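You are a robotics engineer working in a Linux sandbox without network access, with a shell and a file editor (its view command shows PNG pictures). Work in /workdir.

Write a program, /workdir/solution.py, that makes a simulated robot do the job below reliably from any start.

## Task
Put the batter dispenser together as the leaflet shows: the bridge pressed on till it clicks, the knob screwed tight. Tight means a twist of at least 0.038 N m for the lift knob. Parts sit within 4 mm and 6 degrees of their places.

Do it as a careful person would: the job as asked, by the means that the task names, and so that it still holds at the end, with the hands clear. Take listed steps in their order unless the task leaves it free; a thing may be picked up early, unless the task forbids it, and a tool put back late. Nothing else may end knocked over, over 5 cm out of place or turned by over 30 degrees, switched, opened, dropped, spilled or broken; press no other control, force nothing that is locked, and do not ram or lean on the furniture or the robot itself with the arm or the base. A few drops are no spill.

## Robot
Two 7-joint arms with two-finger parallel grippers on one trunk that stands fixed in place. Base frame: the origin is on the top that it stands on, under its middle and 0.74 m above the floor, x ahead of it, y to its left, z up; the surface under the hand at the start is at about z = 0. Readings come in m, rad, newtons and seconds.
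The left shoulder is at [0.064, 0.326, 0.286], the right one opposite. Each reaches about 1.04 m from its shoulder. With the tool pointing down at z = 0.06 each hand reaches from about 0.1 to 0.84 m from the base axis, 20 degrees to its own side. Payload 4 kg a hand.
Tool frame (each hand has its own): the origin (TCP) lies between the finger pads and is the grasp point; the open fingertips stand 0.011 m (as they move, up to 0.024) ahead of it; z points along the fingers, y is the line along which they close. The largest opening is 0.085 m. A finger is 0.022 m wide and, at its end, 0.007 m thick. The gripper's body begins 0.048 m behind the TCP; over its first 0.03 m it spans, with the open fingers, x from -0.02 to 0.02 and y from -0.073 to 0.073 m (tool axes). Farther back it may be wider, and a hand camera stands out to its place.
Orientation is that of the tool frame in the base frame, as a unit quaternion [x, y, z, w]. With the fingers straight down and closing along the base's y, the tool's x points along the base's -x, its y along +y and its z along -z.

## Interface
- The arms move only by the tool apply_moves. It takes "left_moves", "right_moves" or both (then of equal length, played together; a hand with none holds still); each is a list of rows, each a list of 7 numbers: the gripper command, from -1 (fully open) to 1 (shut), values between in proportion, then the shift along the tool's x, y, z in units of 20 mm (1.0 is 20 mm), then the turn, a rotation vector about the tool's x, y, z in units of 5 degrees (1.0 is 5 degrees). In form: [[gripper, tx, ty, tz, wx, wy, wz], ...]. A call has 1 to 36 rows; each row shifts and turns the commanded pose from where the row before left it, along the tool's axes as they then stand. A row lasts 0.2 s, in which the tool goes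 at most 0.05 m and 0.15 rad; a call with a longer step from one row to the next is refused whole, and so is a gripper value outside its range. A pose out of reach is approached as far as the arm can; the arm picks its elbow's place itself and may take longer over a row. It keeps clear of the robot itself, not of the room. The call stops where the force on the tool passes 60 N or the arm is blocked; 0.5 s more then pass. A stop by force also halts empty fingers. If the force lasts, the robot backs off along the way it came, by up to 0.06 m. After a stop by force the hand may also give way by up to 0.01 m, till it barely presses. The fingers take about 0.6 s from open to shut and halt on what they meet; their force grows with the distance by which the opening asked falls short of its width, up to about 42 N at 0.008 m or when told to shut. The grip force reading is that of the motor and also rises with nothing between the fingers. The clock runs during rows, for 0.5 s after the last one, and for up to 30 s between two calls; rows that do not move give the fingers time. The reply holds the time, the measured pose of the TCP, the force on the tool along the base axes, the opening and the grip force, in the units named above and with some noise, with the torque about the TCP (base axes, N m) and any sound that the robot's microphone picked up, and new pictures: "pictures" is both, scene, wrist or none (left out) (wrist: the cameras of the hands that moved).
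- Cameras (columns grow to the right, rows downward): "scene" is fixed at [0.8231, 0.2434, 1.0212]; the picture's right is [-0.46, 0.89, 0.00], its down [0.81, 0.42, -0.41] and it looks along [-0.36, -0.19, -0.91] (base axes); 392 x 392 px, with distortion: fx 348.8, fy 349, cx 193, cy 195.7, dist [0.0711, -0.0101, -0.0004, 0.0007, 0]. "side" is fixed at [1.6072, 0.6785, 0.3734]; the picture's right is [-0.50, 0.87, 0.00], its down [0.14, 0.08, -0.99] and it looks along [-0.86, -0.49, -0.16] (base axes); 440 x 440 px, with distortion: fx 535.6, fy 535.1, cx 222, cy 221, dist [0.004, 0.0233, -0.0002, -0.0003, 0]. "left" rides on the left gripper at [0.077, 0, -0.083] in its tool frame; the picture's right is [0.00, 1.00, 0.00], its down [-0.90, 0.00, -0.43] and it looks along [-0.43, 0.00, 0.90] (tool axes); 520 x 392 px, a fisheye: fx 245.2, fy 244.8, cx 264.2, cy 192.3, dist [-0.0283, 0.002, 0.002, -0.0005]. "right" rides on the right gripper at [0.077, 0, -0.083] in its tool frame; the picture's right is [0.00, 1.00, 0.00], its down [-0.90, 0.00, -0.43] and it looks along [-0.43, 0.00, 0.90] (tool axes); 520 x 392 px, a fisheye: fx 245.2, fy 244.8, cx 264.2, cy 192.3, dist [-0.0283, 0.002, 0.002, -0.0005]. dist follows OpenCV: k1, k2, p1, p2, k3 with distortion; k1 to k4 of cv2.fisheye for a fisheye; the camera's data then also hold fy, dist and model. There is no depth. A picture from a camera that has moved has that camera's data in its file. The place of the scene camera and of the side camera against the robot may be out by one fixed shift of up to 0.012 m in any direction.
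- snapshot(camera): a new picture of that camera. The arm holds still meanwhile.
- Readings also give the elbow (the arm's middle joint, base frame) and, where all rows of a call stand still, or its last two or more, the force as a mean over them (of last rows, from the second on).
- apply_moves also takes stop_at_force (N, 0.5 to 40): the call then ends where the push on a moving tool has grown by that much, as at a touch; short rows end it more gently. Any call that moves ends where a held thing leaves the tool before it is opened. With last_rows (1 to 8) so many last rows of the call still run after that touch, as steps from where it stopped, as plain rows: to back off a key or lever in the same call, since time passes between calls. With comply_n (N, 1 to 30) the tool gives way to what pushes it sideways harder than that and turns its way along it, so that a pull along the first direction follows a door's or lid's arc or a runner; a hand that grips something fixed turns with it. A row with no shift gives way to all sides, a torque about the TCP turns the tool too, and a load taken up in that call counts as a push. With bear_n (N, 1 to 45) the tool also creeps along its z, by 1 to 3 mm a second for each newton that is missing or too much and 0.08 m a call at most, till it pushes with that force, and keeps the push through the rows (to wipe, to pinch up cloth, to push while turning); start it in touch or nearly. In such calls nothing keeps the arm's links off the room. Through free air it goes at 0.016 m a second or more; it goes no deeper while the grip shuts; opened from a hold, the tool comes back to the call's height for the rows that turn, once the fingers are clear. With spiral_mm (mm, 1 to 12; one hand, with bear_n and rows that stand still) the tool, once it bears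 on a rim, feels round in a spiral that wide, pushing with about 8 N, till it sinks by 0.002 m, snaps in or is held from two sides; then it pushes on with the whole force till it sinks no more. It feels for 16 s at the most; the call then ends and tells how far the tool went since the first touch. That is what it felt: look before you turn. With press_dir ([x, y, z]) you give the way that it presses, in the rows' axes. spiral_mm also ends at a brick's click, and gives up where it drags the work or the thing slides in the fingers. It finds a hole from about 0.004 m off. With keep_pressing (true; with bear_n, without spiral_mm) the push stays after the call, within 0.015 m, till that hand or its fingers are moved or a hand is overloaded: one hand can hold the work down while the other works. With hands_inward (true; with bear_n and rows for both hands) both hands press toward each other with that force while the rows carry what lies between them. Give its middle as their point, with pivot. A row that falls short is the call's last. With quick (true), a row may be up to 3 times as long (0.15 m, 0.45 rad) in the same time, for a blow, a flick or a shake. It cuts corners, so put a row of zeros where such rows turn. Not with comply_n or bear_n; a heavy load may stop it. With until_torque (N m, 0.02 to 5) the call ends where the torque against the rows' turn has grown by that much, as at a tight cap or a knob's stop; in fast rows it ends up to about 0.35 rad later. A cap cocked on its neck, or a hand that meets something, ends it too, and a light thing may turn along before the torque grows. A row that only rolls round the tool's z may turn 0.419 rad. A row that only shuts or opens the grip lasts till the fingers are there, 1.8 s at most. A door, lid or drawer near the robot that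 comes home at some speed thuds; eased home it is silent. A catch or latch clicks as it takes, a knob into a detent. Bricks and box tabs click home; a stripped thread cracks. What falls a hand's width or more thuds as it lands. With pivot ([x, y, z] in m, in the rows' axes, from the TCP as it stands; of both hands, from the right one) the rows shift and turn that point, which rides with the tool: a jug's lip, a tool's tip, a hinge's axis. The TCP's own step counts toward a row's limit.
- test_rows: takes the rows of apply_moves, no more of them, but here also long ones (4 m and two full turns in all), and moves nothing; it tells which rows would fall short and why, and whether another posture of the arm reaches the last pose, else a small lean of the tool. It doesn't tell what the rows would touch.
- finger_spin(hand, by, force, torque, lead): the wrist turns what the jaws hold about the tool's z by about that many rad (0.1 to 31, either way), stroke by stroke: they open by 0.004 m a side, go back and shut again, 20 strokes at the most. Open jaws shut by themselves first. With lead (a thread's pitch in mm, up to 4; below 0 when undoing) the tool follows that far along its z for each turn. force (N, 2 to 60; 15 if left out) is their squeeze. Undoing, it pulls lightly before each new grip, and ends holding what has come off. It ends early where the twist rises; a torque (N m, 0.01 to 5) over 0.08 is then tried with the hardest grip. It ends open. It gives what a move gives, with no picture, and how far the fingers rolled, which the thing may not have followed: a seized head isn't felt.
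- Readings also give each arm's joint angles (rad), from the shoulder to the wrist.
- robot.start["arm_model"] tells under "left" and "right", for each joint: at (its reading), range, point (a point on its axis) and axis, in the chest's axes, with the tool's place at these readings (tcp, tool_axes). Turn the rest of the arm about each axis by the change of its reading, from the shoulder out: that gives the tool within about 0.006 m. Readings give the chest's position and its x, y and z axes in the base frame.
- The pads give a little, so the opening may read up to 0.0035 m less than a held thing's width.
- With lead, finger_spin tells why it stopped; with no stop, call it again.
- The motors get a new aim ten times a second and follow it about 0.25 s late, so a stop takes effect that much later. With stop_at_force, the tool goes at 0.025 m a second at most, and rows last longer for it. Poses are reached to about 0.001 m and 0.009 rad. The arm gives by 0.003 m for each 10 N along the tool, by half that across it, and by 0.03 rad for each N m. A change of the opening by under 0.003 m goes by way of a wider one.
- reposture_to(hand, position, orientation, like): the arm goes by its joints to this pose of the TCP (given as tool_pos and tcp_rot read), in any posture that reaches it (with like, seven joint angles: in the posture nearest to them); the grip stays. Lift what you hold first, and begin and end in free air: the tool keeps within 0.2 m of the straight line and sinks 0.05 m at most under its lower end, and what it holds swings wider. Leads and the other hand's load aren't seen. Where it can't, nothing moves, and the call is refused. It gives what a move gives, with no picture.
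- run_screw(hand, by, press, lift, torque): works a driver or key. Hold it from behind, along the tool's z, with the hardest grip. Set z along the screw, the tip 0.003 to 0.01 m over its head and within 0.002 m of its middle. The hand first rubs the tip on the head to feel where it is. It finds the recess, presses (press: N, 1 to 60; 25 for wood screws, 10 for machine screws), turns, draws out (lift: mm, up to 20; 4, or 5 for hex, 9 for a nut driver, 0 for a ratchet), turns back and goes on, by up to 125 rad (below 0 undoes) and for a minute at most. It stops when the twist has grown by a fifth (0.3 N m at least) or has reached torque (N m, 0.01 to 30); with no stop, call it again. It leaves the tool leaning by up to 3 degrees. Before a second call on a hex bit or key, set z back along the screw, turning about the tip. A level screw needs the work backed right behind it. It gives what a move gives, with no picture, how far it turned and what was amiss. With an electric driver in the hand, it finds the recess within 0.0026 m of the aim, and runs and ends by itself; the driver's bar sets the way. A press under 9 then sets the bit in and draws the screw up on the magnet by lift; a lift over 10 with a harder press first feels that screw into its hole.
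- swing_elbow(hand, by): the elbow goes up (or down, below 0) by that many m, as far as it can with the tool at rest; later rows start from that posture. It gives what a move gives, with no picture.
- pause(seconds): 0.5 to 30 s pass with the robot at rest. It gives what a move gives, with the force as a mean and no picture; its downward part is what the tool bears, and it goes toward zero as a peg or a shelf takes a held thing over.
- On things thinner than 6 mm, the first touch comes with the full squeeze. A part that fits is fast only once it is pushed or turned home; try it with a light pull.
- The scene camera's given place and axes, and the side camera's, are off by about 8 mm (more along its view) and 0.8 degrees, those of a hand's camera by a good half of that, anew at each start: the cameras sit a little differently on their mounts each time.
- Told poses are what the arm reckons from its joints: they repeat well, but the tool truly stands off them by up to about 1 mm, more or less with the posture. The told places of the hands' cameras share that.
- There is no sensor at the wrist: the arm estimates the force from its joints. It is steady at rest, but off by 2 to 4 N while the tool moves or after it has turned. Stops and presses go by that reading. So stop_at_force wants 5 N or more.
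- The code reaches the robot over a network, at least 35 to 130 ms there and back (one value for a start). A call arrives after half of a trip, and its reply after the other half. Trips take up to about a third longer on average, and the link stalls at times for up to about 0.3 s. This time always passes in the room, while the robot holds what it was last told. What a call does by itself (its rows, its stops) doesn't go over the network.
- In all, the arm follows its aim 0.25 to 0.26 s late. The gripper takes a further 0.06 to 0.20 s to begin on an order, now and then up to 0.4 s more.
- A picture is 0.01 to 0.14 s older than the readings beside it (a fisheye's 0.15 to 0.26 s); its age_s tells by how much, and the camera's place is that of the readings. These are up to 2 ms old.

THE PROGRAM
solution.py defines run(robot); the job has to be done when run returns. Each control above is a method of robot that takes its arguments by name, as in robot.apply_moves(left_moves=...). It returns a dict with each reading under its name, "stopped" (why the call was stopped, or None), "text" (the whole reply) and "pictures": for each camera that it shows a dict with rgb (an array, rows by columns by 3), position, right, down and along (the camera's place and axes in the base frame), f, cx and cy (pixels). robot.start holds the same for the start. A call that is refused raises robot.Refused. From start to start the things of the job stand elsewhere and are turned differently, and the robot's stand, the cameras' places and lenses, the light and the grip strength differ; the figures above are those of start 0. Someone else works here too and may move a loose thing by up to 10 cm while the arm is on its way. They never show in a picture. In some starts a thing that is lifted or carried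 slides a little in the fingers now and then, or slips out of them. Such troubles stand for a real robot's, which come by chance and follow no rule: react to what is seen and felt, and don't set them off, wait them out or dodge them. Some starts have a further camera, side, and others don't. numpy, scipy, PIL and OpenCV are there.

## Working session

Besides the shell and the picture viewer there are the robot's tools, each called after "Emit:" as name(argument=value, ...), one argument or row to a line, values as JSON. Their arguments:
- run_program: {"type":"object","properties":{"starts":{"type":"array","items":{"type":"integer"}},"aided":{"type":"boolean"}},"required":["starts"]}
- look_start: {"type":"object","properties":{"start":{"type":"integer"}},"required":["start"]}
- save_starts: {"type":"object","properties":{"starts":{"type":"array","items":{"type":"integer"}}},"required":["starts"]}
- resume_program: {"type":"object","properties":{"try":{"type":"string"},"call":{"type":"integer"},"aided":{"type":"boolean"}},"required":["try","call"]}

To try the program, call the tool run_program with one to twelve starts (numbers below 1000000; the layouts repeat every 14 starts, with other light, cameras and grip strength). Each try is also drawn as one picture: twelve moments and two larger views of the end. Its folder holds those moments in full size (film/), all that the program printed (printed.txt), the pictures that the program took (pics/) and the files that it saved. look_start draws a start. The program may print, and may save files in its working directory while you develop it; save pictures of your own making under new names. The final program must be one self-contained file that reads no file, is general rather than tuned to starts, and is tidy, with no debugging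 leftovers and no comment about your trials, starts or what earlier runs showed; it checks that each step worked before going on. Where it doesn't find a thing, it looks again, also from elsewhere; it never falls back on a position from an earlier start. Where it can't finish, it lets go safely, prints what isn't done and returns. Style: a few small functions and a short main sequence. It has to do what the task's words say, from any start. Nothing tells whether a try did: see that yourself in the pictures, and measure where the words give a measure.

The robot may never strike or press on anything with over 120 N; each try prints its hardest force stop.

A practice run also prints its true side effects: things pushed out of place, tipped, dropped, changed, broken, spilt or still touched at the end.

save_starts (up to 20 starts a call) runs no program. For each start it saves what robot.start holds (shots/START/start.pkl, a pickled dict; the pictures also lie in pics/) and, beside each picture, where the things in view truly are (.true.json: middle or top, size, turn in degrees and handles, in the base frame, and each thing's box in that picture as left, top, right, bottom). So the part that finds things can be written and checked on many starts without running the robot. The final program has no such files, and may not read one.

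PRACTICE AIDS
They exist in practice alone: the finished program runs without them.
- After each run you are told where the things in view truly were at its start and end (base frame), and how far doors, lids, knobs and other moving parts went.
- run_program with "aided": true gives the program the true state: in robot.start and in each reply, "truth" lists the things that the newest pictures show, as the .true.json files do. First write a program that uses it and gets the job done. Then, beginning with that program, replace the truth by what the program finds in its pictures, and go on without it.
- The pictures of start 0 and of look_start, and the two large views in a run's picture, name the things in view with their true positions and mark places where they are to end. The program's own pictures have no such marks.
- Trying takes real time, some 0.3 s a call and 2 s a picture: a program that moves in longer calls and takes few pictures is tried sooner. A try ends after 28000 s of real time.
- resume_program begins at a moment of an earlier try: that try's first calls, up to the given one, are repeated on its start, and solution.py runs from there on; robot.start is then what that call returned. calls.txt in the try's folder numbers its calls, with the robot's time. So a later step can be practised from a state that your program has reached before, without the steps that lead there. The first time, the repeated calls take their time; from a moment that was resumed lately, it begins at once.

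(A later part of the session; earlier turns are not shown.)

View /tmp/m1.png

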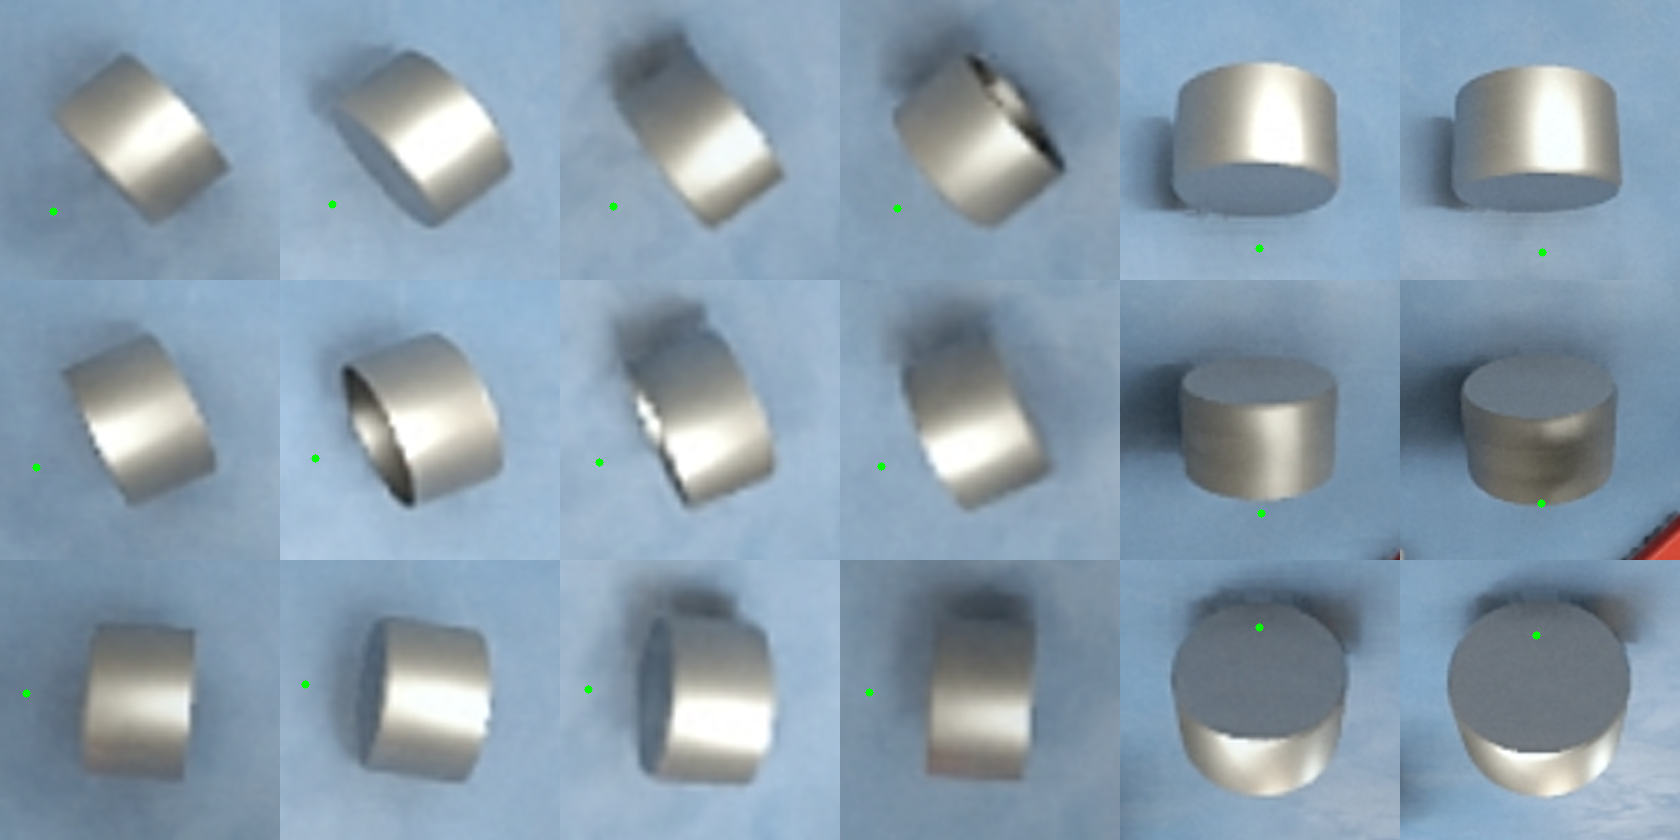

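```bash
cd /workdir; ls dev; wc -l dev/p?.py solution.py; cat dev/p3.py
```

```text
base.py
build.sh
chk.py
collect.py
dims.py
dims2.py
dims3.py
dims4.py
dims5.py
dims6.py
dq
dv
e80.py
e81.py
e82.py
exp1.py
exp2.py
exp3.py
exp30.py
exp4.py
exp5.py
exp6.py
exp_head.py
final.sh
final_v1.py
final_v2.py
kin.py
lm.py
m1.py
m2.py
m3.py
m4.py
mont.py
off.py
p1.bak
p1.bak2
p1.bak3
p1.bak4
p1.bak5
p1.bak6
p1.bak7
p1.py
p2.bak
p2.bak4
p2.bak5
p2.bak6
p2.bak7
p2.py
p3.bak
p3.bak2
p3.bak3
p3.bak4
p3.bak5
p3.bak6
p3.bak7
p3.py
sub.py
t1.py
t10.py
t11.py
t12.py
t13.py
t14.py
t15.py
t16.py
t17.py
t18.py
t19.py
t2.py
t20.py
t21.py
t22.py
t23.py
t24.py
t25.py
t26.py
t27.py
t28.py
t29.py
t3.py
t30.py
t31.py
t32.py
t33.py
t34.py
t34b.py
t4.py
t40.py
t41.py
t42.py
t43.py
t44.py
t45.py
t46.py
t47.py
t48.py
t49.py
t5.py
t50.py
t51.py
t52.py
t53.py
t54.py
t55.py
t6.py
t60.py
t61.py
t62.py
t63.py
t64.py
t65.py
t66.py
t67.py
t68.py
t69.py
t7.py
t70.py
t71.py
t72.py
t73.py
t74.py
t75.py
t76.py
t77.py
t78.py
t8.py
t9.py
tail.py
vis0.py
   473 dev/p1.py
   209 dev/p2.py
   842 dev/p3.py
  1488 solution.py
  3012 total


# ------------------------------------------------------------------- bench

class Bench:
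    """The two hands, and what is known about the things on the table."""

    def __init__(self, robot):
        self.clicks = []              # the sounds of the bridge snapping on and popping off
        self.hands = left, right = [Hand(robot, name, self.clicks) for name in ("left", "right")]
        left.other, right.other = right, left
        self.at = {}
        self.riders = {STAND: {}, BLOCK: {part: pose(place) for part, place in ON_BLOCK.items()}}
        self.missing = {}             # things to be looked for, and about where they were last
        self.taken_from = {}
        self.setbacks = 0
        self.table = None
        self.clutter = cKDTree(np.concatenate([circle(radius, 0.02)[:, 0] + [x, y, 0]
                                               for x, y, _ in COLUMNS for radius in np.arange(0.005, 0.05, 0.01)]))

    def clicked(self):
        return self.clicks[-1:] == ["snap"]

    def holder(self):
        return next((hand for hand in self.hands if hand.load), None)

    def carrier(self, part):
        return next((base for base, riders in self.riders.items() if part in riders), part)

    def forget(self, part):
        for places in (self.at, self.missing, *self.riders.values()):
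            places.pop(part, None)

    def where(self, part):
        base = self.carrier(part)
        return self.at[base] @ self.riders.get(base, {}).get(part, pose())

    def layers(self, thing):
        return [(thing, pose()), *self.riders.get(thing, {}).items()]

    def seats(self, thing, T):
        """The thing's pose when mounted, turned as at T; none if T is far from there."""
        seat = lifted(self.at[STAND], thing.seat)
        return [thing.nearest(seat, T)] if thing in ORDER and norm((T - seat)[:2, 3]) < 0.15 else []

    def points(self, *without):
        """Points on the trunk and on the things that have been found."""
        return np.concatenate([TRUNK, *(carry(T @ place, part.edges()[:, 0]) for thing, T in self.at.items()
                                        for part, place in self.layers(thing) if part not in without)])

    def cluttered(self, points):
        """Which of the points lie over the robot's feet or over things that are not part of the job."""
        return self.clutter.query(points * [1, 1, 0] + 0.02 * Z, distance_upper_bound=0.02)[0] < 0.0115

    def discount(self, views, sought):
        """Marks the other things and their edges in the views, so that they count less for the one that is sought."""
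        for view in views:
            for thing in self.at.keys() - {sought, POT}:
                view.open = view.beside(thing, self.at[thing], view.open)
                for pixel in trace(view, self.layers(thing), self.at[thing], np.eye(12)[0], view.free)[0]:
                    cv2.circle(view.known, np.int32(pixel.round()).tolist(), 2, 1, -1)

    def match(self, thing, views, T, spread):
        """A fit, which counts less where clutter may look like the thing."""
        T, share = fit(views, self.layers(thing), T, spread)
        return T, share - min(0.3, 0.6 * self.cluttered(carry(T, thing.edges()[:, 0])).mean())

    def search(self, thing, views, rests=(pose(),), middle=(0.45, 0, 0), half=0.6):
        """The best match of a thing within a square of the table, and the share of its edges that were found."""
        starts = [start for rest in rests for start in outlines(self, thing, rest, views, middle, half)]
        starts += [(score, T @ alias) for score, T in starts for alias in thing.aliases]
        fits = [(score, *self.match(thing, views, T, leeway(thing, T, 0.008))) for score, T in starts]
        return max(fits, key=lambda f: 0.5 * f[0] + f[2])[1:]

    def search_near(self, part, views, guesses, scatter):
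        """The best match of a part that may lie askew on other things, near one of some poses."""
        shakes = RANDOM.normal(size=(10, 6)) * [scatter, scatter, 0.004, 0.1, 0.1, 0.15] * (np.arange(10) > 0)[:, None]
        starts = [pose(shake[:3]) @ T @ pose(rotation=shake[3:]) for T in guesses for shake in shakes]
        return best_fit(self.match(part, views, T, [0.008, 0.008, 0.004, 0.08, 0.08, 0.15 * has_heading(part, T)]) for T in starts)

    def search_askew(self, part, views):
        """The best match of a part that has fallen onto its seat and leans or lies there."""
        seat, pivot = lifted(self.at[STAND], part.seat), pose(Z * part.pivot)
        starts = [lifted(seat @ pivot, 0.03 * np.sin(angle)) @ spin(yaw) @ pitch(angle) for angle in part.leans for yaw in ROUND[::2]]
        T, _ = best_fit(fit(views, [(part, inv(pivot))], T, [0.006, 0.006, 0.008, 0.15, 0.15, 0.15]) for T in starts)
        return self.search_near(part, views, [T @ inv(pivot)], 0.003)

    def search_fallen(self, part, views, last, seats):
        """The best match of a part that has been dropped or moved: on the table, or on the things under its last place."""
        seated = [fit_seated(part, views, seat) for seat in seats]
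        self.discount(views, part)
        note("last", part, last, 0)
        far = self.search(part, views, part.rests, last[:3, 3], 0.25)
        note("far", part, *far)
        below = [pose([*last[:2, 3], 0.012], Z * yaw) @ rest for rest in part.rests[:2]
                 for yaw in heading(last) + (ROUND[::4] if lean(rest) else np.zeros(1))]
        likely = [far[0], self.taken_from.get(part, last), pose([*last[:2, 3], 0]), *seats]
        near = best_fit([self.search_near(part, views, likely, 0.008), self.search_near(part, views, below, 0.02)])
        near = self.search_near(part, views, [near[0] @ alias for alias in (pose(), *part.aliases)], 0.004)
        if seats and part.leans:
            near = clearly_better(near, self.search_askew(part, views))
        note("near", part, *near)
        T, share = clearly_better(*((T, share - 0.15 * like_pot(part, T)) for T, share in (far, near)), 0.03)
        if part is CUP and abs(T[2, 2]) > 0.8 and looks_hollow(views, T) != (T[2, 2] > 0):
            T = T @ CUP.rests[-1]
        note("seated", part, *seated[0]) if seated else None
        return best_fit([(T, share), *(found for found in seated if found[1] > 0.78 - 0.03 * self.setbacks)])

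    def locate(self, thing, views):
        """Updates a thing's pose from close views, also if it has been moved; gives how far it went."""
        before = self.at[thing]
        self.discount(views, thing)
        T, share = fit(views, self.layers(thing), before, leeway(thing, before, 0.003))
        if share < 0.85:
            rest = min(thing.rests, key=lambda rest: abs(lean(rest) - lean(before)))
            T, share = clearly_better((T, share), self.search(thing, views, [rest], before[:3, 3], 0.14))
        note("locate", thing, T, share)
        if share < 0.55:
            self.missing[thing] = before
            raise Trouble(f"the {thing.name} is not where it was")
        self.at[thing] = T
        return norm((T - before)[:3, 3]) + 0.1 * norm((T - before)[:3, 2])

    def survey(self):
        """Pictures of the whole table, with both arms parked afterwards."""
        views = []
        for hand in sorted(self.hands, key=lambda hand: hand.parked):
            hand.rise(0.32)
            for yaw, tilt in ((2.1, 0), (0, 0), (0, 0.7), (-1.6, 0.3)):
                hand.swing(tool([0.38 + 0.1 * tilt, (0.22 + 0.12 * tilt) * hand.side, 0.5], yaw * hand.side, tilt))
                views.append(hand.look())
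            hand.park()
        self.table = bare_colour(views)
        return views

    def calibrate(self, hand):
        """Finds how the hand's camera truly sits, from views of the stand with the wrist turned four ways."""
        for _ in range(3):
            middle = carry(self.at[STAND], np.array([0, 0.015, 0.30]))
            azimuth, views = np.arctan2(*(middle - hand.shoulder)[1::-1]), []
            for angle in (-2.4, -0.8, 0.8, 2.4):
                hand.swing(hand.within_reach(tool(middle, azimuth + angle * hand.side)))
                views.append(hand.look())
            hand.mount[:] = 0
            T, share = fit(views, self.layers(STAND), self.at[STAND], [0.004, 0.004, 0, 0, 0, 0.08, 0.004, 0.004] + [0.008] * 4)
            note("calibrate", STAND, T, share)
            if share > 0.8:
                self.at[STAND] = T
                hand.park()
                return views
            hand.mount[:] = 0
            self.at[STAND] = self.search(STAND, views[-2:])[0]
        raise Trouble("the stand was not seen well enough")

    def take_stock(self, views, things):
        """Finds the things in the views, and how much room the arms have."""
        for thing in things:
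            self.at[thing], share = self.search(thing, views)
            note("stock", thing, self.at[thing], share)
            if share < 0.65:
                self.missing[thing] = self.at[thing]
        grid, bare = bare_table(views, self.table)
        beyond = grid[0, bare[abs(grid[:, 0, 0] - 0.15) < 0.2].mean(0) < 0.3, 1]
        for hand in self.hands:
            hand.room = max(hand.room, min(abs(beyond[beyond * hand.side > 0.33]), default=0.8) - 0.095)
            hand.depth = max(grid[bare.mean(1) > 0.15, 0, 0], default=0.6) - 0.085

    def note_clutter(self, views):
        """Notes whatever else hides the table in the views."""
        grid, bare = bare_table(views, self.table)
        cells = grid[~bare]
        cells = cells[cKDTree(self.points()[:, :2]).query(cells[:, :2])[0] > 0.035]
        self.clutter = cKDTree(np.concatenate([self.clutter.data, *(cells + Z * z for z in np.arange(0.02, 0.27, 0.04))]))

    def efforts(self, hand, part, paths):
        """For each path of tool poses: how hard it is on the arm, and how close the hand comes to things."""
        body, costs = gripper(part.width + 0.02), []
        known = cKDTree(self.points(part, *self.riders[STAND].keys() & {ROD}))
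        for path in paths:
            cost = HOPELESS * ((carry(path[0], body[:, :3])[:, 2] < body[:, 3]).any() or path[0][2, 2] > 0.1)
            cost = cost or (hand.strain(path[0]) + hand.strain(path[-1]) + 20 * (1 + path[0][2, 2])
                            + 0.3 * abs(hand.posture(path[0]) - hand.read("joint angles"))[6]
                            + 5000 * max(0, *(hand.bulge(path[-2]) - 0.015)))
            if cost < HOPELESS:
                doubt = 0.5 * crowding(self.clutter, body, path)
                cost += 3 * crowding(known, body, path) + (min(doubt, AWKWARD + 0.1 * doubt) if hand.has_room(path[0]) else doubt)
            costs.append(cost)
        return np.array(costs) + RANDOM.uniform(0, 4 * self.setbacks, len(costs))

    def opening(self, part, T):
        """The widest opening round the part at which the fingers, at this pose, are clear of other things."""
        things = cKDTree(np.r_[self.points(part), self.clutter.data])
        for width in part.width + np.array([0.025, 0.016, 0.007]):
            fingers = np.array([[0, side * (width + 0.007) / 2, z] for side in (-1, 1) for z in (0, 0.018)])
            if things.query(carry(T, fingers))[0].min() > 0.01:
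                break
        return width

    def low_way(self, hand, T, top):
        """The corners of the lowest way to a pose that is clear for the hand and its load, if there is one."""
        things = cKDTree(np.r_[self.points(), self.clutter.data])
        body = np.r_[gripper(hand.load.width), np.pad(carry(inv(hand.hold), hand.load.edges()[:, 0]), ((0, 0), (0, 1)))]
        aside = unit(np.cross(Z, (T - hand.pose)[:3, 3]))
        for height, detour in product(np.arange(T[2, 3], top, 0.04), (0, 0.1, -0.1, 0.2, -0.2)):
            start, end = (hand.within_reach(lifted(U, max(0, height - U[2, 3]))) for U in (hand.pose, T))
            corner = pose(detour * aside) @ between(start, end, 2)[1]
            poses = between(start, corner, 15) + between(corner, end, 15)
            gaps = [(things.query(carry(U, body[:, :3]))[0] - body[:, 3]).min() for U in poses]
            if min(gaps) > min(0.03, gaps[0], gaps[-1]) - 0.003 and max(map(hand.strain, poses)) < 30:
                if abs(np.diff([hand.read("joint angles"), *map(hand.posture, poses)], axis=0)).max() < 1:
                    return start, corner, end, T

    def bring(self, hand, T):
        """Takes a hand to a pose: with a load by a low way where there is one, else over everything."""
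        top = 0.31 + abs(hand.hold[2, 3]) if hand.load else 0.32
        way = hand.load and self.low_way(hand, T, top)
        note("low way", hand.load, hand, way[1]) if way else None
        if not way or any(map(hand.glide, way)):
            hand.travel(T, top)

    def easiest(self, hand, part, poses, hold, rise, back=0.0):
        """Among these poses of the part, the one that suits the hand best, with its cost."""
        costs = self.efforts(hand, part, [[T @ hold, *(backed(lifted(T @ hold, rise * f), back * f) for f in (0.3, 0.6, 1)),
                                           lifted(T @ hold, rise)] for T in poses])
        return costs.min(), poses[costs.argmin()]

    def seat(self, hand, part, hold):
        return self.easiest(hand, part, part.alike(lifted(self.at[STAND], part.seat)), hold, max(0.06, 0.2 - part.seat))

    def rod_hold(self, hand):
        """The best path to a level grip on the rod between bridge and knob, with its cost."""
        x, y = self.where(ROD)[:2, 3]
        poses = [pads([x, y, 0.207], yaw, np.pi / 2) for yaw in ROUND]
        paths = [[lifted(backed(T, 0.10), 0.06), backed(T, 0.06), T] for T in poses]
        other_arm = cKDTree(hand.other.limbs(hand.other.posture(tool([x, y, 0.25], 0))))
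        gaps = np.array([other_arm.query(np.concatenate([hand.limbs(hand.posture(T)) for T in path]))[0].min() for path in paths])
        costs = self.efforts(hand, ROD, paths) + 4000 * np.maximum(0.16 - gaps, 0)
        return costs.min(), paths[costs.argmin()]
< truncated lines 374-612 >
...2, 0), (-2, 0), (3, 0), (-3, 0))]
    tries, least = [goal], np.inf
    while tries:
        goal = tries.pop(0)
        hand.move(lifted(goal @ hand.hold, hand.pose[2, 3] - (goal @ hand.hold)[2, 3]))
        left = lower(hand, goal @ hand.hold)
        note("down" if left < slack else "stuck", hand.load, hand, goal @ hand.hold)
        if left < slack:
            return goal
        if left < least - 0.004:
            tries, least = [nudge @ goal for nudge in nudges], left
        hand.move(lifted(hand.pose, 0.005))
    raise Trouble(f"the {hand.load.name} does not go in")


def press(hand, force):
    """Presses the held part down, feeling round a little for the way in."""
    hand.play([pose()] * 8, bear_n=force, spiral_mm=2.5, press_dir=(-hand.pose[2, :3]).tolist())
    note("pressed", hand.load, hand)


def let_go(hand):
    hand.load = None
    hand.grip(float(hand.read("grip_width")) + 0.02)
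    hand.move(lifted(hand.pose, 0.06), 0.01)


def put_down(bench, hand, spots):
    """Sets the held part on the table in whichever of these poses is easiest."""
    part = hand.load
    spot = bench.easiest(hand, part, spots, hand.hold, 0.08)[1]
    bench.bring(hand, lifted(spot @ hand.hold, 0.05))
    lower(hand, spot @ hand.hold)
    note("put", part, hand, spot @ hand.hold)
    let_go(hand)
    bench.at[part] = spot


def meeting(giver):
    """The best pose in the air for the held part, and a hold from its top by which the other hand takes it there."""
    part, taker, body = giver.load, giver.other, gripper(giver.load.width + 0.02)

    def cost(T, hold):
        hands = (giver, T @ giver.hold), (taker, T @ hold)
        gap = cdist(*(hand.limbs(hand.posture(U)) for hand, U in hands)).min()
        return 4000 * max(0.18 - gap, 0) + sum(hand.strain(U) + hand.strain(backed(U, 0.1)) + 20 * U[2, 2] for hand, U in hands)

    holds = [hold for hold in part.holds(pose()) + part.pinched(pose())
             if (cdist(carry(hold, body[:, :3]), carry(giver.hold, body[:, :3])) - body[:, 3] - body[:, 3:]).min() > 0.015]
    poses = [pose([0.42, RANDOM.uniform(-0.1, 0.1), 0.38], rotation.as_rotvec()) for rotation in Rotation.random(600, RANDOM)]
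    return min(((T, hold) for T, hold in product(poses, holds) if max((T @ giver.hold)[2, 2], (T @ hold)[2, 2]) < 0.1),
               key=lambda choice: cost(*choice))


def hand_over(giver):
    """Passes the held part to the other hand."""
    part, taker = giver.load, giver.other
    T, hold = meeting(giver)
    giver.travel(T @ giver.hold, 0.38)
    taker.grip(part.width + 0.035)
    taker.swing(backed(T @ hold, 0.1))
    seen, share = fit([taker.look()], [(part, pose())], T, [0.003] * 3 + [0.04] * 3)
    note("meet", part, seen, share)
    taker.move((seen if share > 0.5 else T) @ hold, 0.005, stop_at_force=7)
    if not 0.014 < taker.grip(0) < part.width + 0.004:
        raise Trouble(f"the second hand missed the {part.name}")
    note("taken", part, taker)
    giver.load, taker.load, taker.hold = None, part, hold


def turn_over(bench, part):
    """Sets an overturned part upright by passing it from hand to hand; lays it back where that fails."""
    place = bench.where(part)
    giver = fetch(bench, part, [place])
    try:
        hand_over(giver)
    finally:
        idle = giver if giver.other.load else giver.other
        idle.grip(0.05)
        if not idle.parked:
            idle.move(backed(idle.pose, 0.1))
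        idle.park()
        if giver.load:
            put_down(bench, giver, [place])
    put_down(bench, giver.other, bench.spots(part, pose()))


def next_spots(bench, part):
    """Where to set the part down: upright, or else on its side so that it is easier to set upright from there."""
    place, upright = bench.where(part), bench.spots(part, part.rests[0])
    direct = bench.plan(part, place, upright)[0]
    if direct < 60 or lean(place) < 0.7 or part is ROD:
        return upright
    onward = [(bench.plan(part, T, upright)[0], T) for T in bench.spots(part, part.rests[1])]
    limit = min(direct - 30, min(cost for cost, _ in onward) + 25)
    return [T for cost, T in onward if cost < limit] or upright


def arrange(bench, part):
    """Sets the part down afresh till a hand can take it to its seat."""
    for _ in range(4):
        tipped = lean(bench.where(part))
        if (tipped < 0.7 or part in (HOPPER, ROD)) and bench.plan(part, bench.where(part))[0] < AWKWARD:
            return
        if overturned(part, bench.where(part)):
            turn_over(bench, part)
        else:
            spots = next_spots(bench, part)
            put_down(bench, fetch(bench, part, spots), spots)
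        if tipped > 0.7:
            find(bench, part)


# ---------------------------------------------------------------- mounting

def aim(bench, hand):
    """Carries the held part to above its place; gives its pose when mounted, and views of that place."""
    part = hand.load
    clear = 0.045 if part is CUP else 0.255 if ROD in bench.riders[STAND] else 0.2
    for attempt in range(3):
        goal = bench.seat(hand, part, hand.hold)[1]
        hover, before = lifted(goal, clear - part.seat) @ hand.hold, bench.at[STAND]
        if hover[2, 2] > -0.5:  # the camera of a level hand cannot see the stand below it
            bench.bring(hand, hand.within_reach(hover))
            in_hand(hand, [hand.look()])
            return goal, []
        views = look_round(bench, hand, hover, STEPS_DOWN if part is CUP else FLANKS)
        slid = in_hand(hand, views) > 0.012 and not attempt
        if bench.locate(STAND, views) < 0.02 and not slid:
            return bench.at[STAND] @ inv(before) @ goal, views
    raise Trouble("the stand does not stay in place")


def over_tip(bench, hand, goal, views):
    """Brings the held part just over the rod's tip; gives its pose when it stands on the tip."""
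    if refine(bench, views, ROD, [0.0003, 0.0003, 0.0005, 0.012, 0.012], TIP) < 0.5:
        raise Trouble("the rod's tip was not seen")
    start = lifted(centred(goal, bench.where(ROD), 0.176), 0.233 - goal[2, 3])
    hand.move(lifted(start, 0.012) @ hand.hold)
    hand.settle(lifted(start, 0.008) @ hand.hold)
    return start


def snap_on(bench, hand):
    for force in (12, 16, 20):
        if not bench.clicked():
            press(hand, force)
    if not bench.clicked():
        raise Trouble("the bridge did not click")


def insert(bench, hand):
    """Puts the held part in its place, lets go and looks whether it sits there."""
    part = hand.load
    goal, views = aim(bench, hand)
    if part in (HOPPER, ROD, BRIDGE):
        base = HOOP if part is HOPPER else HOPPER
        refine(bench, views, base, [0.001, 0.001, 0.001, 0.005, 0.005, 0.01 * (base is HOOP)])
        goal = centred(goal, bench.where(base), {HOPPER: 0, ROD: 0.02, BRIDGE: 0.12}[part])
    if part is KNOB:
        if lower(hand, centred(goal, over_tip(bench, hand, goal, views)) @ hand.hold) > 0.0013:
            press(hand, 9)
        note("on tip", KNOB, hand, goal @ hand.hold)
    elif part is SPRING:
        threaded = set_down(hand, lifted(over_tip(bench, hand, goal, views), -0.025), 0.004)
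        lower(hand, lifted(centred(goal, threaded), 0.013) @ hand.hold)
    elif part is BRIDGE:
        set_down(hand, lifted(over_tip(bench, hand, goal, views), -0.025), 0.004)
        set_down(hand, goal, 0.012)
        snap_on(bench, hand)
    else:
        set_down(hand, goal, 0.0025 if part is CUP else 0.006)
    let_go(hand)
    bench.missing[part] = goal
    find(bench, part, placed=True)


def mount(bench, part):
    """Takes a part to its place, from wherever it is now."""
    if part not in bench.riders[STAND] and not bench.holder():
        arrange(bench, part)
        fetch(bench, part)
    if bench.holder():
        insert(bench, bench.holder())
    if part not in bench.riders[STAND]:
        raise Trouble(f"the {part.name} does not sit in its place")


# ---------------------------------------------------------------- screwing

def steady_rod(bench, helper):
    """Takes the rod in a level grip above the bridge, so that it cannot turn."""
    helper.other.park()
    helper.rise(0.32)
    helper.grip(0.05)
    far, near, T = bench.rod_hold(helper)[1]
    helper.swing(far)
    helper.move(near, stop_at_force=10)
    refine(bench, [helper.look()], BRIDGE, [0.001, 0.001, 0.0005, 0, 0, 0.04])
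    T = centred(T @ pose(0.012 * Z), bench.where(BRIDGE), 0.027) @ pose(-0.012 * Z)
    helper.grip(0.03)
    helper.move(T, 0.005, stop_at_force=8)
    helper.settle(T)
    width = helper.grip(0)
    note("gripped", ROD, helper)
    if abs(width - ROD.width) > 0.003:
        raise Trouble("the second hand missed the rod")


def reach_knob(bench, hand, T):
    """Brings the open hand from above to this pose round the knob, centred on it."""
    hand.grip(0.06)
    hand.travel(lifted(T, 0.04), 0.42)
    if refine(bench, [hand.look()], KNOB, [0.002, 0.002, 0.0005]) < 0.5:
        raise Trouble("the knob was not seen on the rod")
    T = centred(T, bench.where(KNOB), 0.019)
    if hand.move(T, 0.005, stop_at_force=8):
        raise Trouble("the hand did not get round the knob")
    hand.settle(T)


def spin_until(hand, torque, angle):
    """Winds the open hand back, and screws on by at most this angle; tells whether the twist rose to the torque."""
    hand.play([spin((-angle / 2 - hand.side * hand.read("joint angles")[6]) / 24)] * 24)
    hand.call("finger_spin", hand=hand.name, by=angle, force=15, torque=torque, lead=1.0)
    note("spun", KNOB, hand)
    return "twist" in hand.reply["text"]


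def tighten(hand):
    """Runs the knob down and makes it tight, with the rod pressed into its seat so that it does not turn along."""
    helper = hand.other
    if any(spin_until(hand, 0.03, 3.0) for _ in range(24)):
        for force in (5, 8, 10):
            helper.play([pose()] * 8, bear_n=force, press_dir=(-helper.pose[2, :3]).tolist(), keep_pressing=True)
            if spin_until(hand, 0.06, 0.5):
                return
    raise Failure("the knob did not get tight")


def screw(bench):
    """Screws the knob, which sits on the rod's tip, tight while the other hand holds the rod."""
    if not bench.clicked():
        square_up(bench)
    upright = pose(bench.where(KNOB)[:3, 3])
    hold, choices = KNOB.holds(upright)[0], []
    for hand in bench.hands:
        cost, T = bench.easiest(hand, KNOB, KNOB.alike(upright), hold, 0.08)
        choices.append((cost + bench.rod_hold(hand.other)[0], hand, T @ hold))
    note("plan", KNOB, choices)
    _, hand, T = min(choices, key=lambda choice: choice[0])
    try:
        steady_rod(bench, hand.other)
        reach_knob(bench, hand, T)
        tighten(hand)
    finally:
        leave_rod(hand.other)
        hand.other.park()


def leave_rod(helper):
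    """Withdraws the other hand upward, and then the level one from under the knob."""
    if not helper.other.parked:
        let_go(helper.other)
        helper.other.rise(0.42)
        helper.other.park()
    if helper.pose[2, 3] < 0.3:
        helper.grip(0.03)
        helper.move(backed(helper.pose, 0.06))
        helper.move(lifted(backed(helper.pose, 0.04), 0.06))


def square_up(bench):
    """Turns the bridge square with the stand and presses it home again, if the work on the knob has disturbed it."""
    for _ in range(4):
        views = overhead_views(bench, bench.at[STAND])
        refine(bench, views, BRIDGE, [0.001, 0.001, 0.0005, 0, 0, 0.05])
        bench.locate(STAND, views)
        if refine(bench, views, BRIDGE, [0.001, 0.001, 0.0005, 0, 0, 0.05]) < 0.58:
            raise Trouble("the bridge was not seen well enough")
        skew = (heading(bench.riders[STAND][BRIDGE]) + np.pi / 2) % np.pi - np.pi / 2
        say("skew", np.degrees(skew), TRUE.get("bridge"), TRUE.get("stand"))
        if abs(skew) < np.radians(2.5) and bench.clicked():
            return
        hold = pads([-0.038, 0, 0.0105 + overhang(0.3)], 0, 0.3)
        _, T, hand = min(((*bench.easiest(hand, BRIDGE, BRIDGE.alike(bench.where(BRIDGE)), hold, 0.1), hand)
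                          for hand in bench.hands), key=lambda choice: choice[0] + choice[2].parked)
        hand.other.park()
        hand.grip(0.035)
        hand.travel(lifted(T @ hold, 0.02))
        hand.move(T @ hold, 0.005, stop_at_force=6)
        hand.grip(0.016)
        hand.move(hand.pose @ inv(hold) @ spin(-skew) @ hold, 0.001, stop_at_force=10)
        if not bench.clicked():
            lower(hand, hand.pose)
        let_go(hand)
    raise Failure("the bridge does not sit square and home")


# ----------------------------------------------------------- the whole job

def draw_clear(bench):
    """Opens the hands that carry nothing, and lifts both clear."""
    for hand in bench.hands:
        if not hand.parked and not hand.load:
            let_go(hand)
        hand.rise(0.32)


def recover(bench):
    """Makes ready for another try: notes a part that has left the fingers as missing, or at times takes a new grip."""
    bench.setbacks += 1
    bench.missing.pop(STAND, None)
    hand = min(bench.hands, key=lambda hand: hand.parked)
    for part in ORDER:
        if part not in (hand.load, *bench.at, *bench.missing) and bench.carrier(part) is part:
            bench.missing[part] = hand.pose @ inv(hand.hold)
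    draw_clear(bench)
    if hand.load and bench.setbacks % (4 if hand.load is ROD else 2) == 0:
        put_down(bench, hand, bench.spots(hand.load, pose()))


def persevere(bench, step, *arguments):
    """Does a step, and starts it over where it fails."""
    bench.setbacks = 0
    for attempt in range(10):
        try:
            if attempt:
                recover(bench)
            for thing in list(bench.missing):
                find(bench, thing)
            return step(bench, *arguments)
        except Trouble as trouble:
            print(f"Trying again: {trouble}.")
    raise Failure("too many tries failed")


def give_up(bench, reason):
    """Tells what is not done, and sets down what is held."""
    left = [part.name for part in ORDER if part not in bench.riders[STAND]]
    print(f"Not done: {reason}. Not mounted: {', '.join(left) or 'nothing'}.")
    draw_clear(bench)
    hand = bench.holder()
    if hand:
        put_down(bench, hand, bench.spots(hand.load, pose()))


def run(robot):
    bench = Bench(robot)
    try:
        views = bench.survey()
        bench.at[STAND] = bench.search(STAND, views)[0]
        for hand in bench.hands:
            views += bench.calibrate(hand)
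        bench.take_stock(views, (BLOCK, CUP, HOOP, HOPPER, BRIDGE))
        persevere(bench, Bench.note_clutter, views)
        for part in ORDER:
            persevere(bench, mount, part)
        persevere(bench, screw)
        persevere(bench, square_up)
    except (Trouble, Failure, robot.Refused) as reason:
        with suppress(Trouble, robot.Refused):
            give_up(bench, reason)
    for hand in bench.hands:
        with suppress(Trouble, robot.Refused):
            hand.park()
```

```bash
cd /workdir; sed -n 245,490p dev/p3.py
```

```text
        return [spot @ spin(yaw) @ rest @ spin(angle) for yaw in ROUND for angle in part.spins[::12]]

    def plan(self, part, place, spots=None):
        """The best way to take the part from a place to its seat, or to one of some spots: cost, hand, hold and its pose."""
        choices = []
        for hand in self.hands:
            for hold in part.holds(place):
                cost, T = self.easiest(hand, part, part.alike(place), hold, part.pull, 0.08)
                if cost < HOPELESS:
                    cost += (self.easiest(hand, part, spots, hold, 0.08) if spots else self.seat(hand, part, hold))[0]
                choices.append((cost + hand.parked, hand, hold, T))
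        note("plan", part, choices)
        return min(choices, key=lambda choice: choice[0])


def crowding(things, body, path):
    """Zero where the spheres of a body keep clear of things along a path, and growing as they come close."""
    gaps = things.query([carry(T, body[:, :3]) for T in path], distance_upper_bound=0.1)[0] - body[:, 3]
    return (np.clip(1 - gaps / np.minimum(2 * body[:, 3] - 0.015, 0.03), 0, 2) ** 3).sum()


def best_fit(fits):
    return max(fits, key=lambda found: found[1])


def clearly_better(first, second, margin=0.05):
    """Of two fits, the second only if it explains the pictures clearly better."""
    return second if second[1] > first[1] + margin else first


def fit_seated(part, views, seat):
    return fit(views, [(part, pose())], seat, [0.001, 0.001, 0.002, 0.012, 0.012, 0.02 * has_heading(part, pose())])


def like_pot(part, T):
    """Whether an empty pot could be taken for the part in this pose."""
    return part is HOPPER and lean(T) < 0.7 and T[2, 3] < 0.03


def looks_hollow(views, T):
    """Whether the top of a standing cup shows a bright floor and a dark wall, rather than a plain underside."""
    top = ground(T[:3, 3], 0.015, 0.002) + Z * (carry(T, Z * 0.015)[2] + 0.015)
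    shades = [np.percentile(sample(view.image, view.project(top)).sum(-1), (10, 90)) for view in views]
    note("hollow %s" % np.round([bright / dark for dark, bright in shades], 2), CUP, T, 0)
    return all(bright > 1.25 * dark for dark, bright in shades)


def leeway(thing, T, shift):
    """How far off the pose of a thing on the table may be."""
    return [shift, shift, 0.004 * (thing is HOPPER), 0, 0, 20 * shift * has_heading(thing, T)]


# ----------------------------------------------------------------- looking

FLANKS = ((-0.03, -0.06, 0.01), (-0.03, 0.06, 0.01))
CORNERS = ((-0.14, -0.10, 0.01), (-0.14, 0.10, 0.01), (0.03, 0.12, 0.01), (0.03, -0.12, 0.01))
STEPS_DOWN = ((0, 0, 0.03), (0, 0, 0))


def look_round(bench, hand, T, offsets):
    """Pictures from places ahead of, beside and above a tool pose, as far as the known room allows."""
    ahead, views = unit(T[:3, 0] * [1, 1, 0]), []
    sides = sorted(hand.side * np.array([hand.room - 0.03, 0.03 - hand.other.room]))
    low, high = np.minimum([0.1, sides[0], 0], T[:3, 3]), np.maximum([hand.depth - 0.05, sides[1], 1], T[:3, 3])
    for offset in offsets:
        U = hand.within_reach(pose(np.clip(T[:3, 3] + offset @ np.array([ahead, np.cross(Z, ahead), Z]), low, high), turn(T)))
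        if views:
            hand.move(U)
        else:
            bench.bring(hand, U)
        views.append(hand.look())
    return views


def overhead_views(bench, T, offsets=FLANKS):
    """Pictures from above a place, by an empty hand; it leans outward to see a place that is far off."""
    def effort(hand):
        distance = norm(T[:2, 3] - hand.shoulder[:2])
        return distance + 10 * max(0, 0.31 - distance) + 0.25 * hand.parked

    hand = min(bench.hands, key=effort)
    hand.other.park()
    hand.rise(0.32)
    hand.grip(0.085)
    x, y, _ = T[:3, 3] - hand.shoulder
    yaw, tilt = np.arctan2(y, x) + 0.3 * RANDOM.normal() * bool(bench.setbacks), np.clip(1.6 * np.hypot(x, y) - 1, 0, 0.6)
    return look_round(bench, hand, backed(tool([*T[:2, 3], 0], yaw, tilt), 0.31 / np.cos(tilt)), offsets)


def in_hand(hand, views):
    """Corrects the hold by what the views show, and masks the held part out of them; gives how far it had slid."""
    middle, part = pose(0.012 * Z), hand.load
    layers = [(part, inv(hand.hold @ middle))]

    def better(found, starts, spread, margin):
        return clearly_better(found, best_fit(fit(views, layers, T, spread, True) for T in starts), margin)

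    roll, sag = 0.005 if part.round else 0.08, 0.06 if part is HOOP else 0.008
    depths = np.arange(0, max(0.001, part.edges()[:, 0, 2].max() - carry(hand.hold, 0.024 * Z)[2] - 0.002), 0.005)
    sunk = [inv(hand.hold) @ lifted(hand.hold, -depth) @ middle for depth in depths]
    found = fit(views, layers, middle, [0.001, 0.001, 0.0003, 0.005, 0.008, 0.005], True)
    found = better(found, sunk, [0.001, 0.001, 0.003, 0.005, sag, roll], 0.05)
    swung = [T @ pitch(angle) for T in sunk[::2] for angle in (-0.25, -0.12, 0, 0.12, 0.25) if found[1] < 0.65]
    found = better(found, [found[0], *swung], [0.004, 0.001, 0.003, 0.005, 0.08, roll], 0.12)
    if part is HOPPER and found[1] < 0.65:
        tipped = [T @ pose(rotation=X * angle) for T in swung for angle in (-0.5, -0.25, 0.25, 0.5)]
        found = better(found, tipped, [0.004, 0.003, 0.005, 0.12, 0.08, 0.08], 0.12)
    T, share = found
    hand.hold = inv(T @ layers[0][1])
    note("in hand", hand.load, views[-1].tool @ inv(hand.hold), share, T)
    if share < 0.4:
        raise Trouble(f"the {part.name} hangs askew")
    for view in views:
        view.free = view.beside(part, view.tool @ inv(hand.hold), view.free)
    return norm((T - middle)[:3, 3]) + 0.1 * norm(turn(T))


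def refine(bench, views, part, spread, shape=None):
    """Refits a part that is on the stand; gives the share of its edges that were found."""
    turns = ROUND[:12] if part is BRIDGE else ROUND[:1]
    T, share = best_fit(fit(views, [(shape or part, pose())], bench.where(part) @ spin(angle), spread) for angle in turns)
    note("refine", part, T, share)
    if share > 0.5:
        bench.riders[STAND][part] = inv(bench.at[STAND]) @ T
    return share


def on_seat(bench, thing, T):
    off = inv(lifted(bench.at[STAND], thing.seat)) @ T
    return thing in ORDER and norm(off[:3, 3]) < 0.006 and lean(off) < 0.08


def seek(bench, thing, last):
    """Looks closely round a place for a thing, and again from over the match if that lies far out."""
    for _ in range(2):
        views = overhead_views(bench, last, CORNERS)
        T, share = bench.search_fallen(thing, views, last, bench.seats(thing, last))
        if share < 0.5 or norm((T - last)[:2, 3]) < 0.12:
            break
        last = T
    return T, share


def find(bench, thing, placed=False):
    """Looks where a thing has got to: on its seat, round where it was last, and then all over the table."""
    last = bench.missing.setdefault(thing, bench.at.get(thing))
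    T, share = last, 0
    if placed:
        T, share = fit_seated(thing, overhead_views(bench, last), bench.seats(thing, last)[0])
        note("seat", thing, T, share)
    if share < 0.62:
        T, share = clearly_better((T, share), seek(bench, thing, last))
    if share < 0.6:
        views = bench.survey()
        bench.discount(views, thing)
        T, share = clearly_better((T, share), seek(bench, thing, bench.search(thing, views, thing.rests)[0]))
    if share < 0.55 - 0.01 * bench.setbacks:
        raise Trouble(f"the {thing.name} was not found")
    bench.forget(thing)
    if on_seat(bench, thing, T) and (thing is not BRIDGE or bench.clicked()):
        bench.riders[STAND][thing] = inv(bench.at[STAND]) @ T
    else:
        bench.at[thing] = T


# ---------------------------------------------------------------- handling

def overturned(part, T):
    """Whether the part lies so that one hand alone cannot set it upright."""
    return not part.round and lean(T) > 0.7


def approach(bench, part, spots):
    """Brings an open hand round the part, looking at it on the way; gives the hand."""
    thing = bench.carrier(part)
    for _ in range(4):
        cost, hand, hold, T = bench.plan(part, bench.where(part), spots)
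        if cost > HOPELESS:
            bench.missing[thing] = bench.at[thing]
            break
        hand.other.park()
        hand.grip(0.085)
        hand.travel(backed(T @ hold, 0.10))
        for back in (0.10, 0.05):
            hand.move(backed(T @ hold, back), stop_at_force=10)
            if bench.locate(thing, [hand.look()]) > 0.025:
                break
            T = part.nearest(bench.where(part), T)
        else:
            hand.grip(bench.opening(part, T @ hold))
            if not hand.move(T @ hold, 0.005, stop_at_force=7) or norm((hand.pose - T @ hold)[:3, 3]) < 0.002:
                hand.settle(T @ hold)
                hand.hold = hold
                return hand
            bench.setbacks += 1
        hand.move(backed(hand.pose, 0.05))
    raise Trouble(f"the hand did not get to the {part.name}")


def fetch(bench, part, spots=None):
    """Picks the part up and lifts it clear; gives the hand that holds it."""
    hand = approach(bench, part, spots)
    width = hand.grip(0)
    note("gripped", part, hand)
    if part is HOPPER:
        bench.at.setdefault(POT, pose(bench.at[HOPPER][:3, 3] * [1, 1, 0]))
    bench.taken_from[part] = bench.where(part)
    bench.forget(part)
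    if width < 0.002 or (abs(width - part.width) > 0.0035 and not overturned(part, bench.taken_from[part])):
        raise Trouble(f"the fingers missed the {part.name}")
    hand.load = part
    hand.move(lifted(hand.pose, part.pull), 0.01)
    hand.move(hand.within_reach(backed(hand.pose, 0.04)))
    return hand


def centred(goal, T, height=0.0):
    """The goal, moved level onto the point at this height on the axis of T."""
    return pose((carry(T, Z * height) - goal[:3, 3]) * [1, 1, 0]) @ goal


def lower(hand, target):
    """Goes down to just under the target or till it touches; gives the height that is left."""
    if hand.pose[2, 3] < target[2, 3] + 0.05 or not hand.move(lifted(target, 0.045), 0.005, stop_at_force=7):
        hand.move(lifted(target, -0.003), 0.0015, stop_at_force=13 if hand.load is HOOP else 7)
    return hand.pose[2, 3] - target[2, 3]


def set_down(hand, goal, slack):
    """Lowers the held part to within slack of the goal, trying a little to each side wherever it is stopped."""
    across, step = hand.pose[:3, 1], 0.0035 if hand.load is ROD else 0.0015
    nudges = [pose(step * (x * np.cross(Z, across) + y * across))
              for x, y in ((0, 0), (1, 0), (-1, 0), (0, 1), (0, -1), (2, 0), (-2, 0), (3, 0), (-3, 0))]
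    tries, least = [goal], np.inf
    while tries:
        goal = tries.pop(0)
        hand.move(lifted(goal @ hand.hold, hand.pose[2, 3] - (goal @ hand.hold)[2, 3]))
        left = lower(hand, goal @ hand.hold)
        note("down" if left < slack else "stuck", hand.load, hand, goal @ hand.hold)
        if left < slack:
            return goal
        if left < least - 0.004:
            tries, least = [nudge @ goal for nudge in nudges], left
        hand.move(lifted(hand.pose, 0.005))
    raise Trouble(f"the {hand.load.name} does not go in")
```

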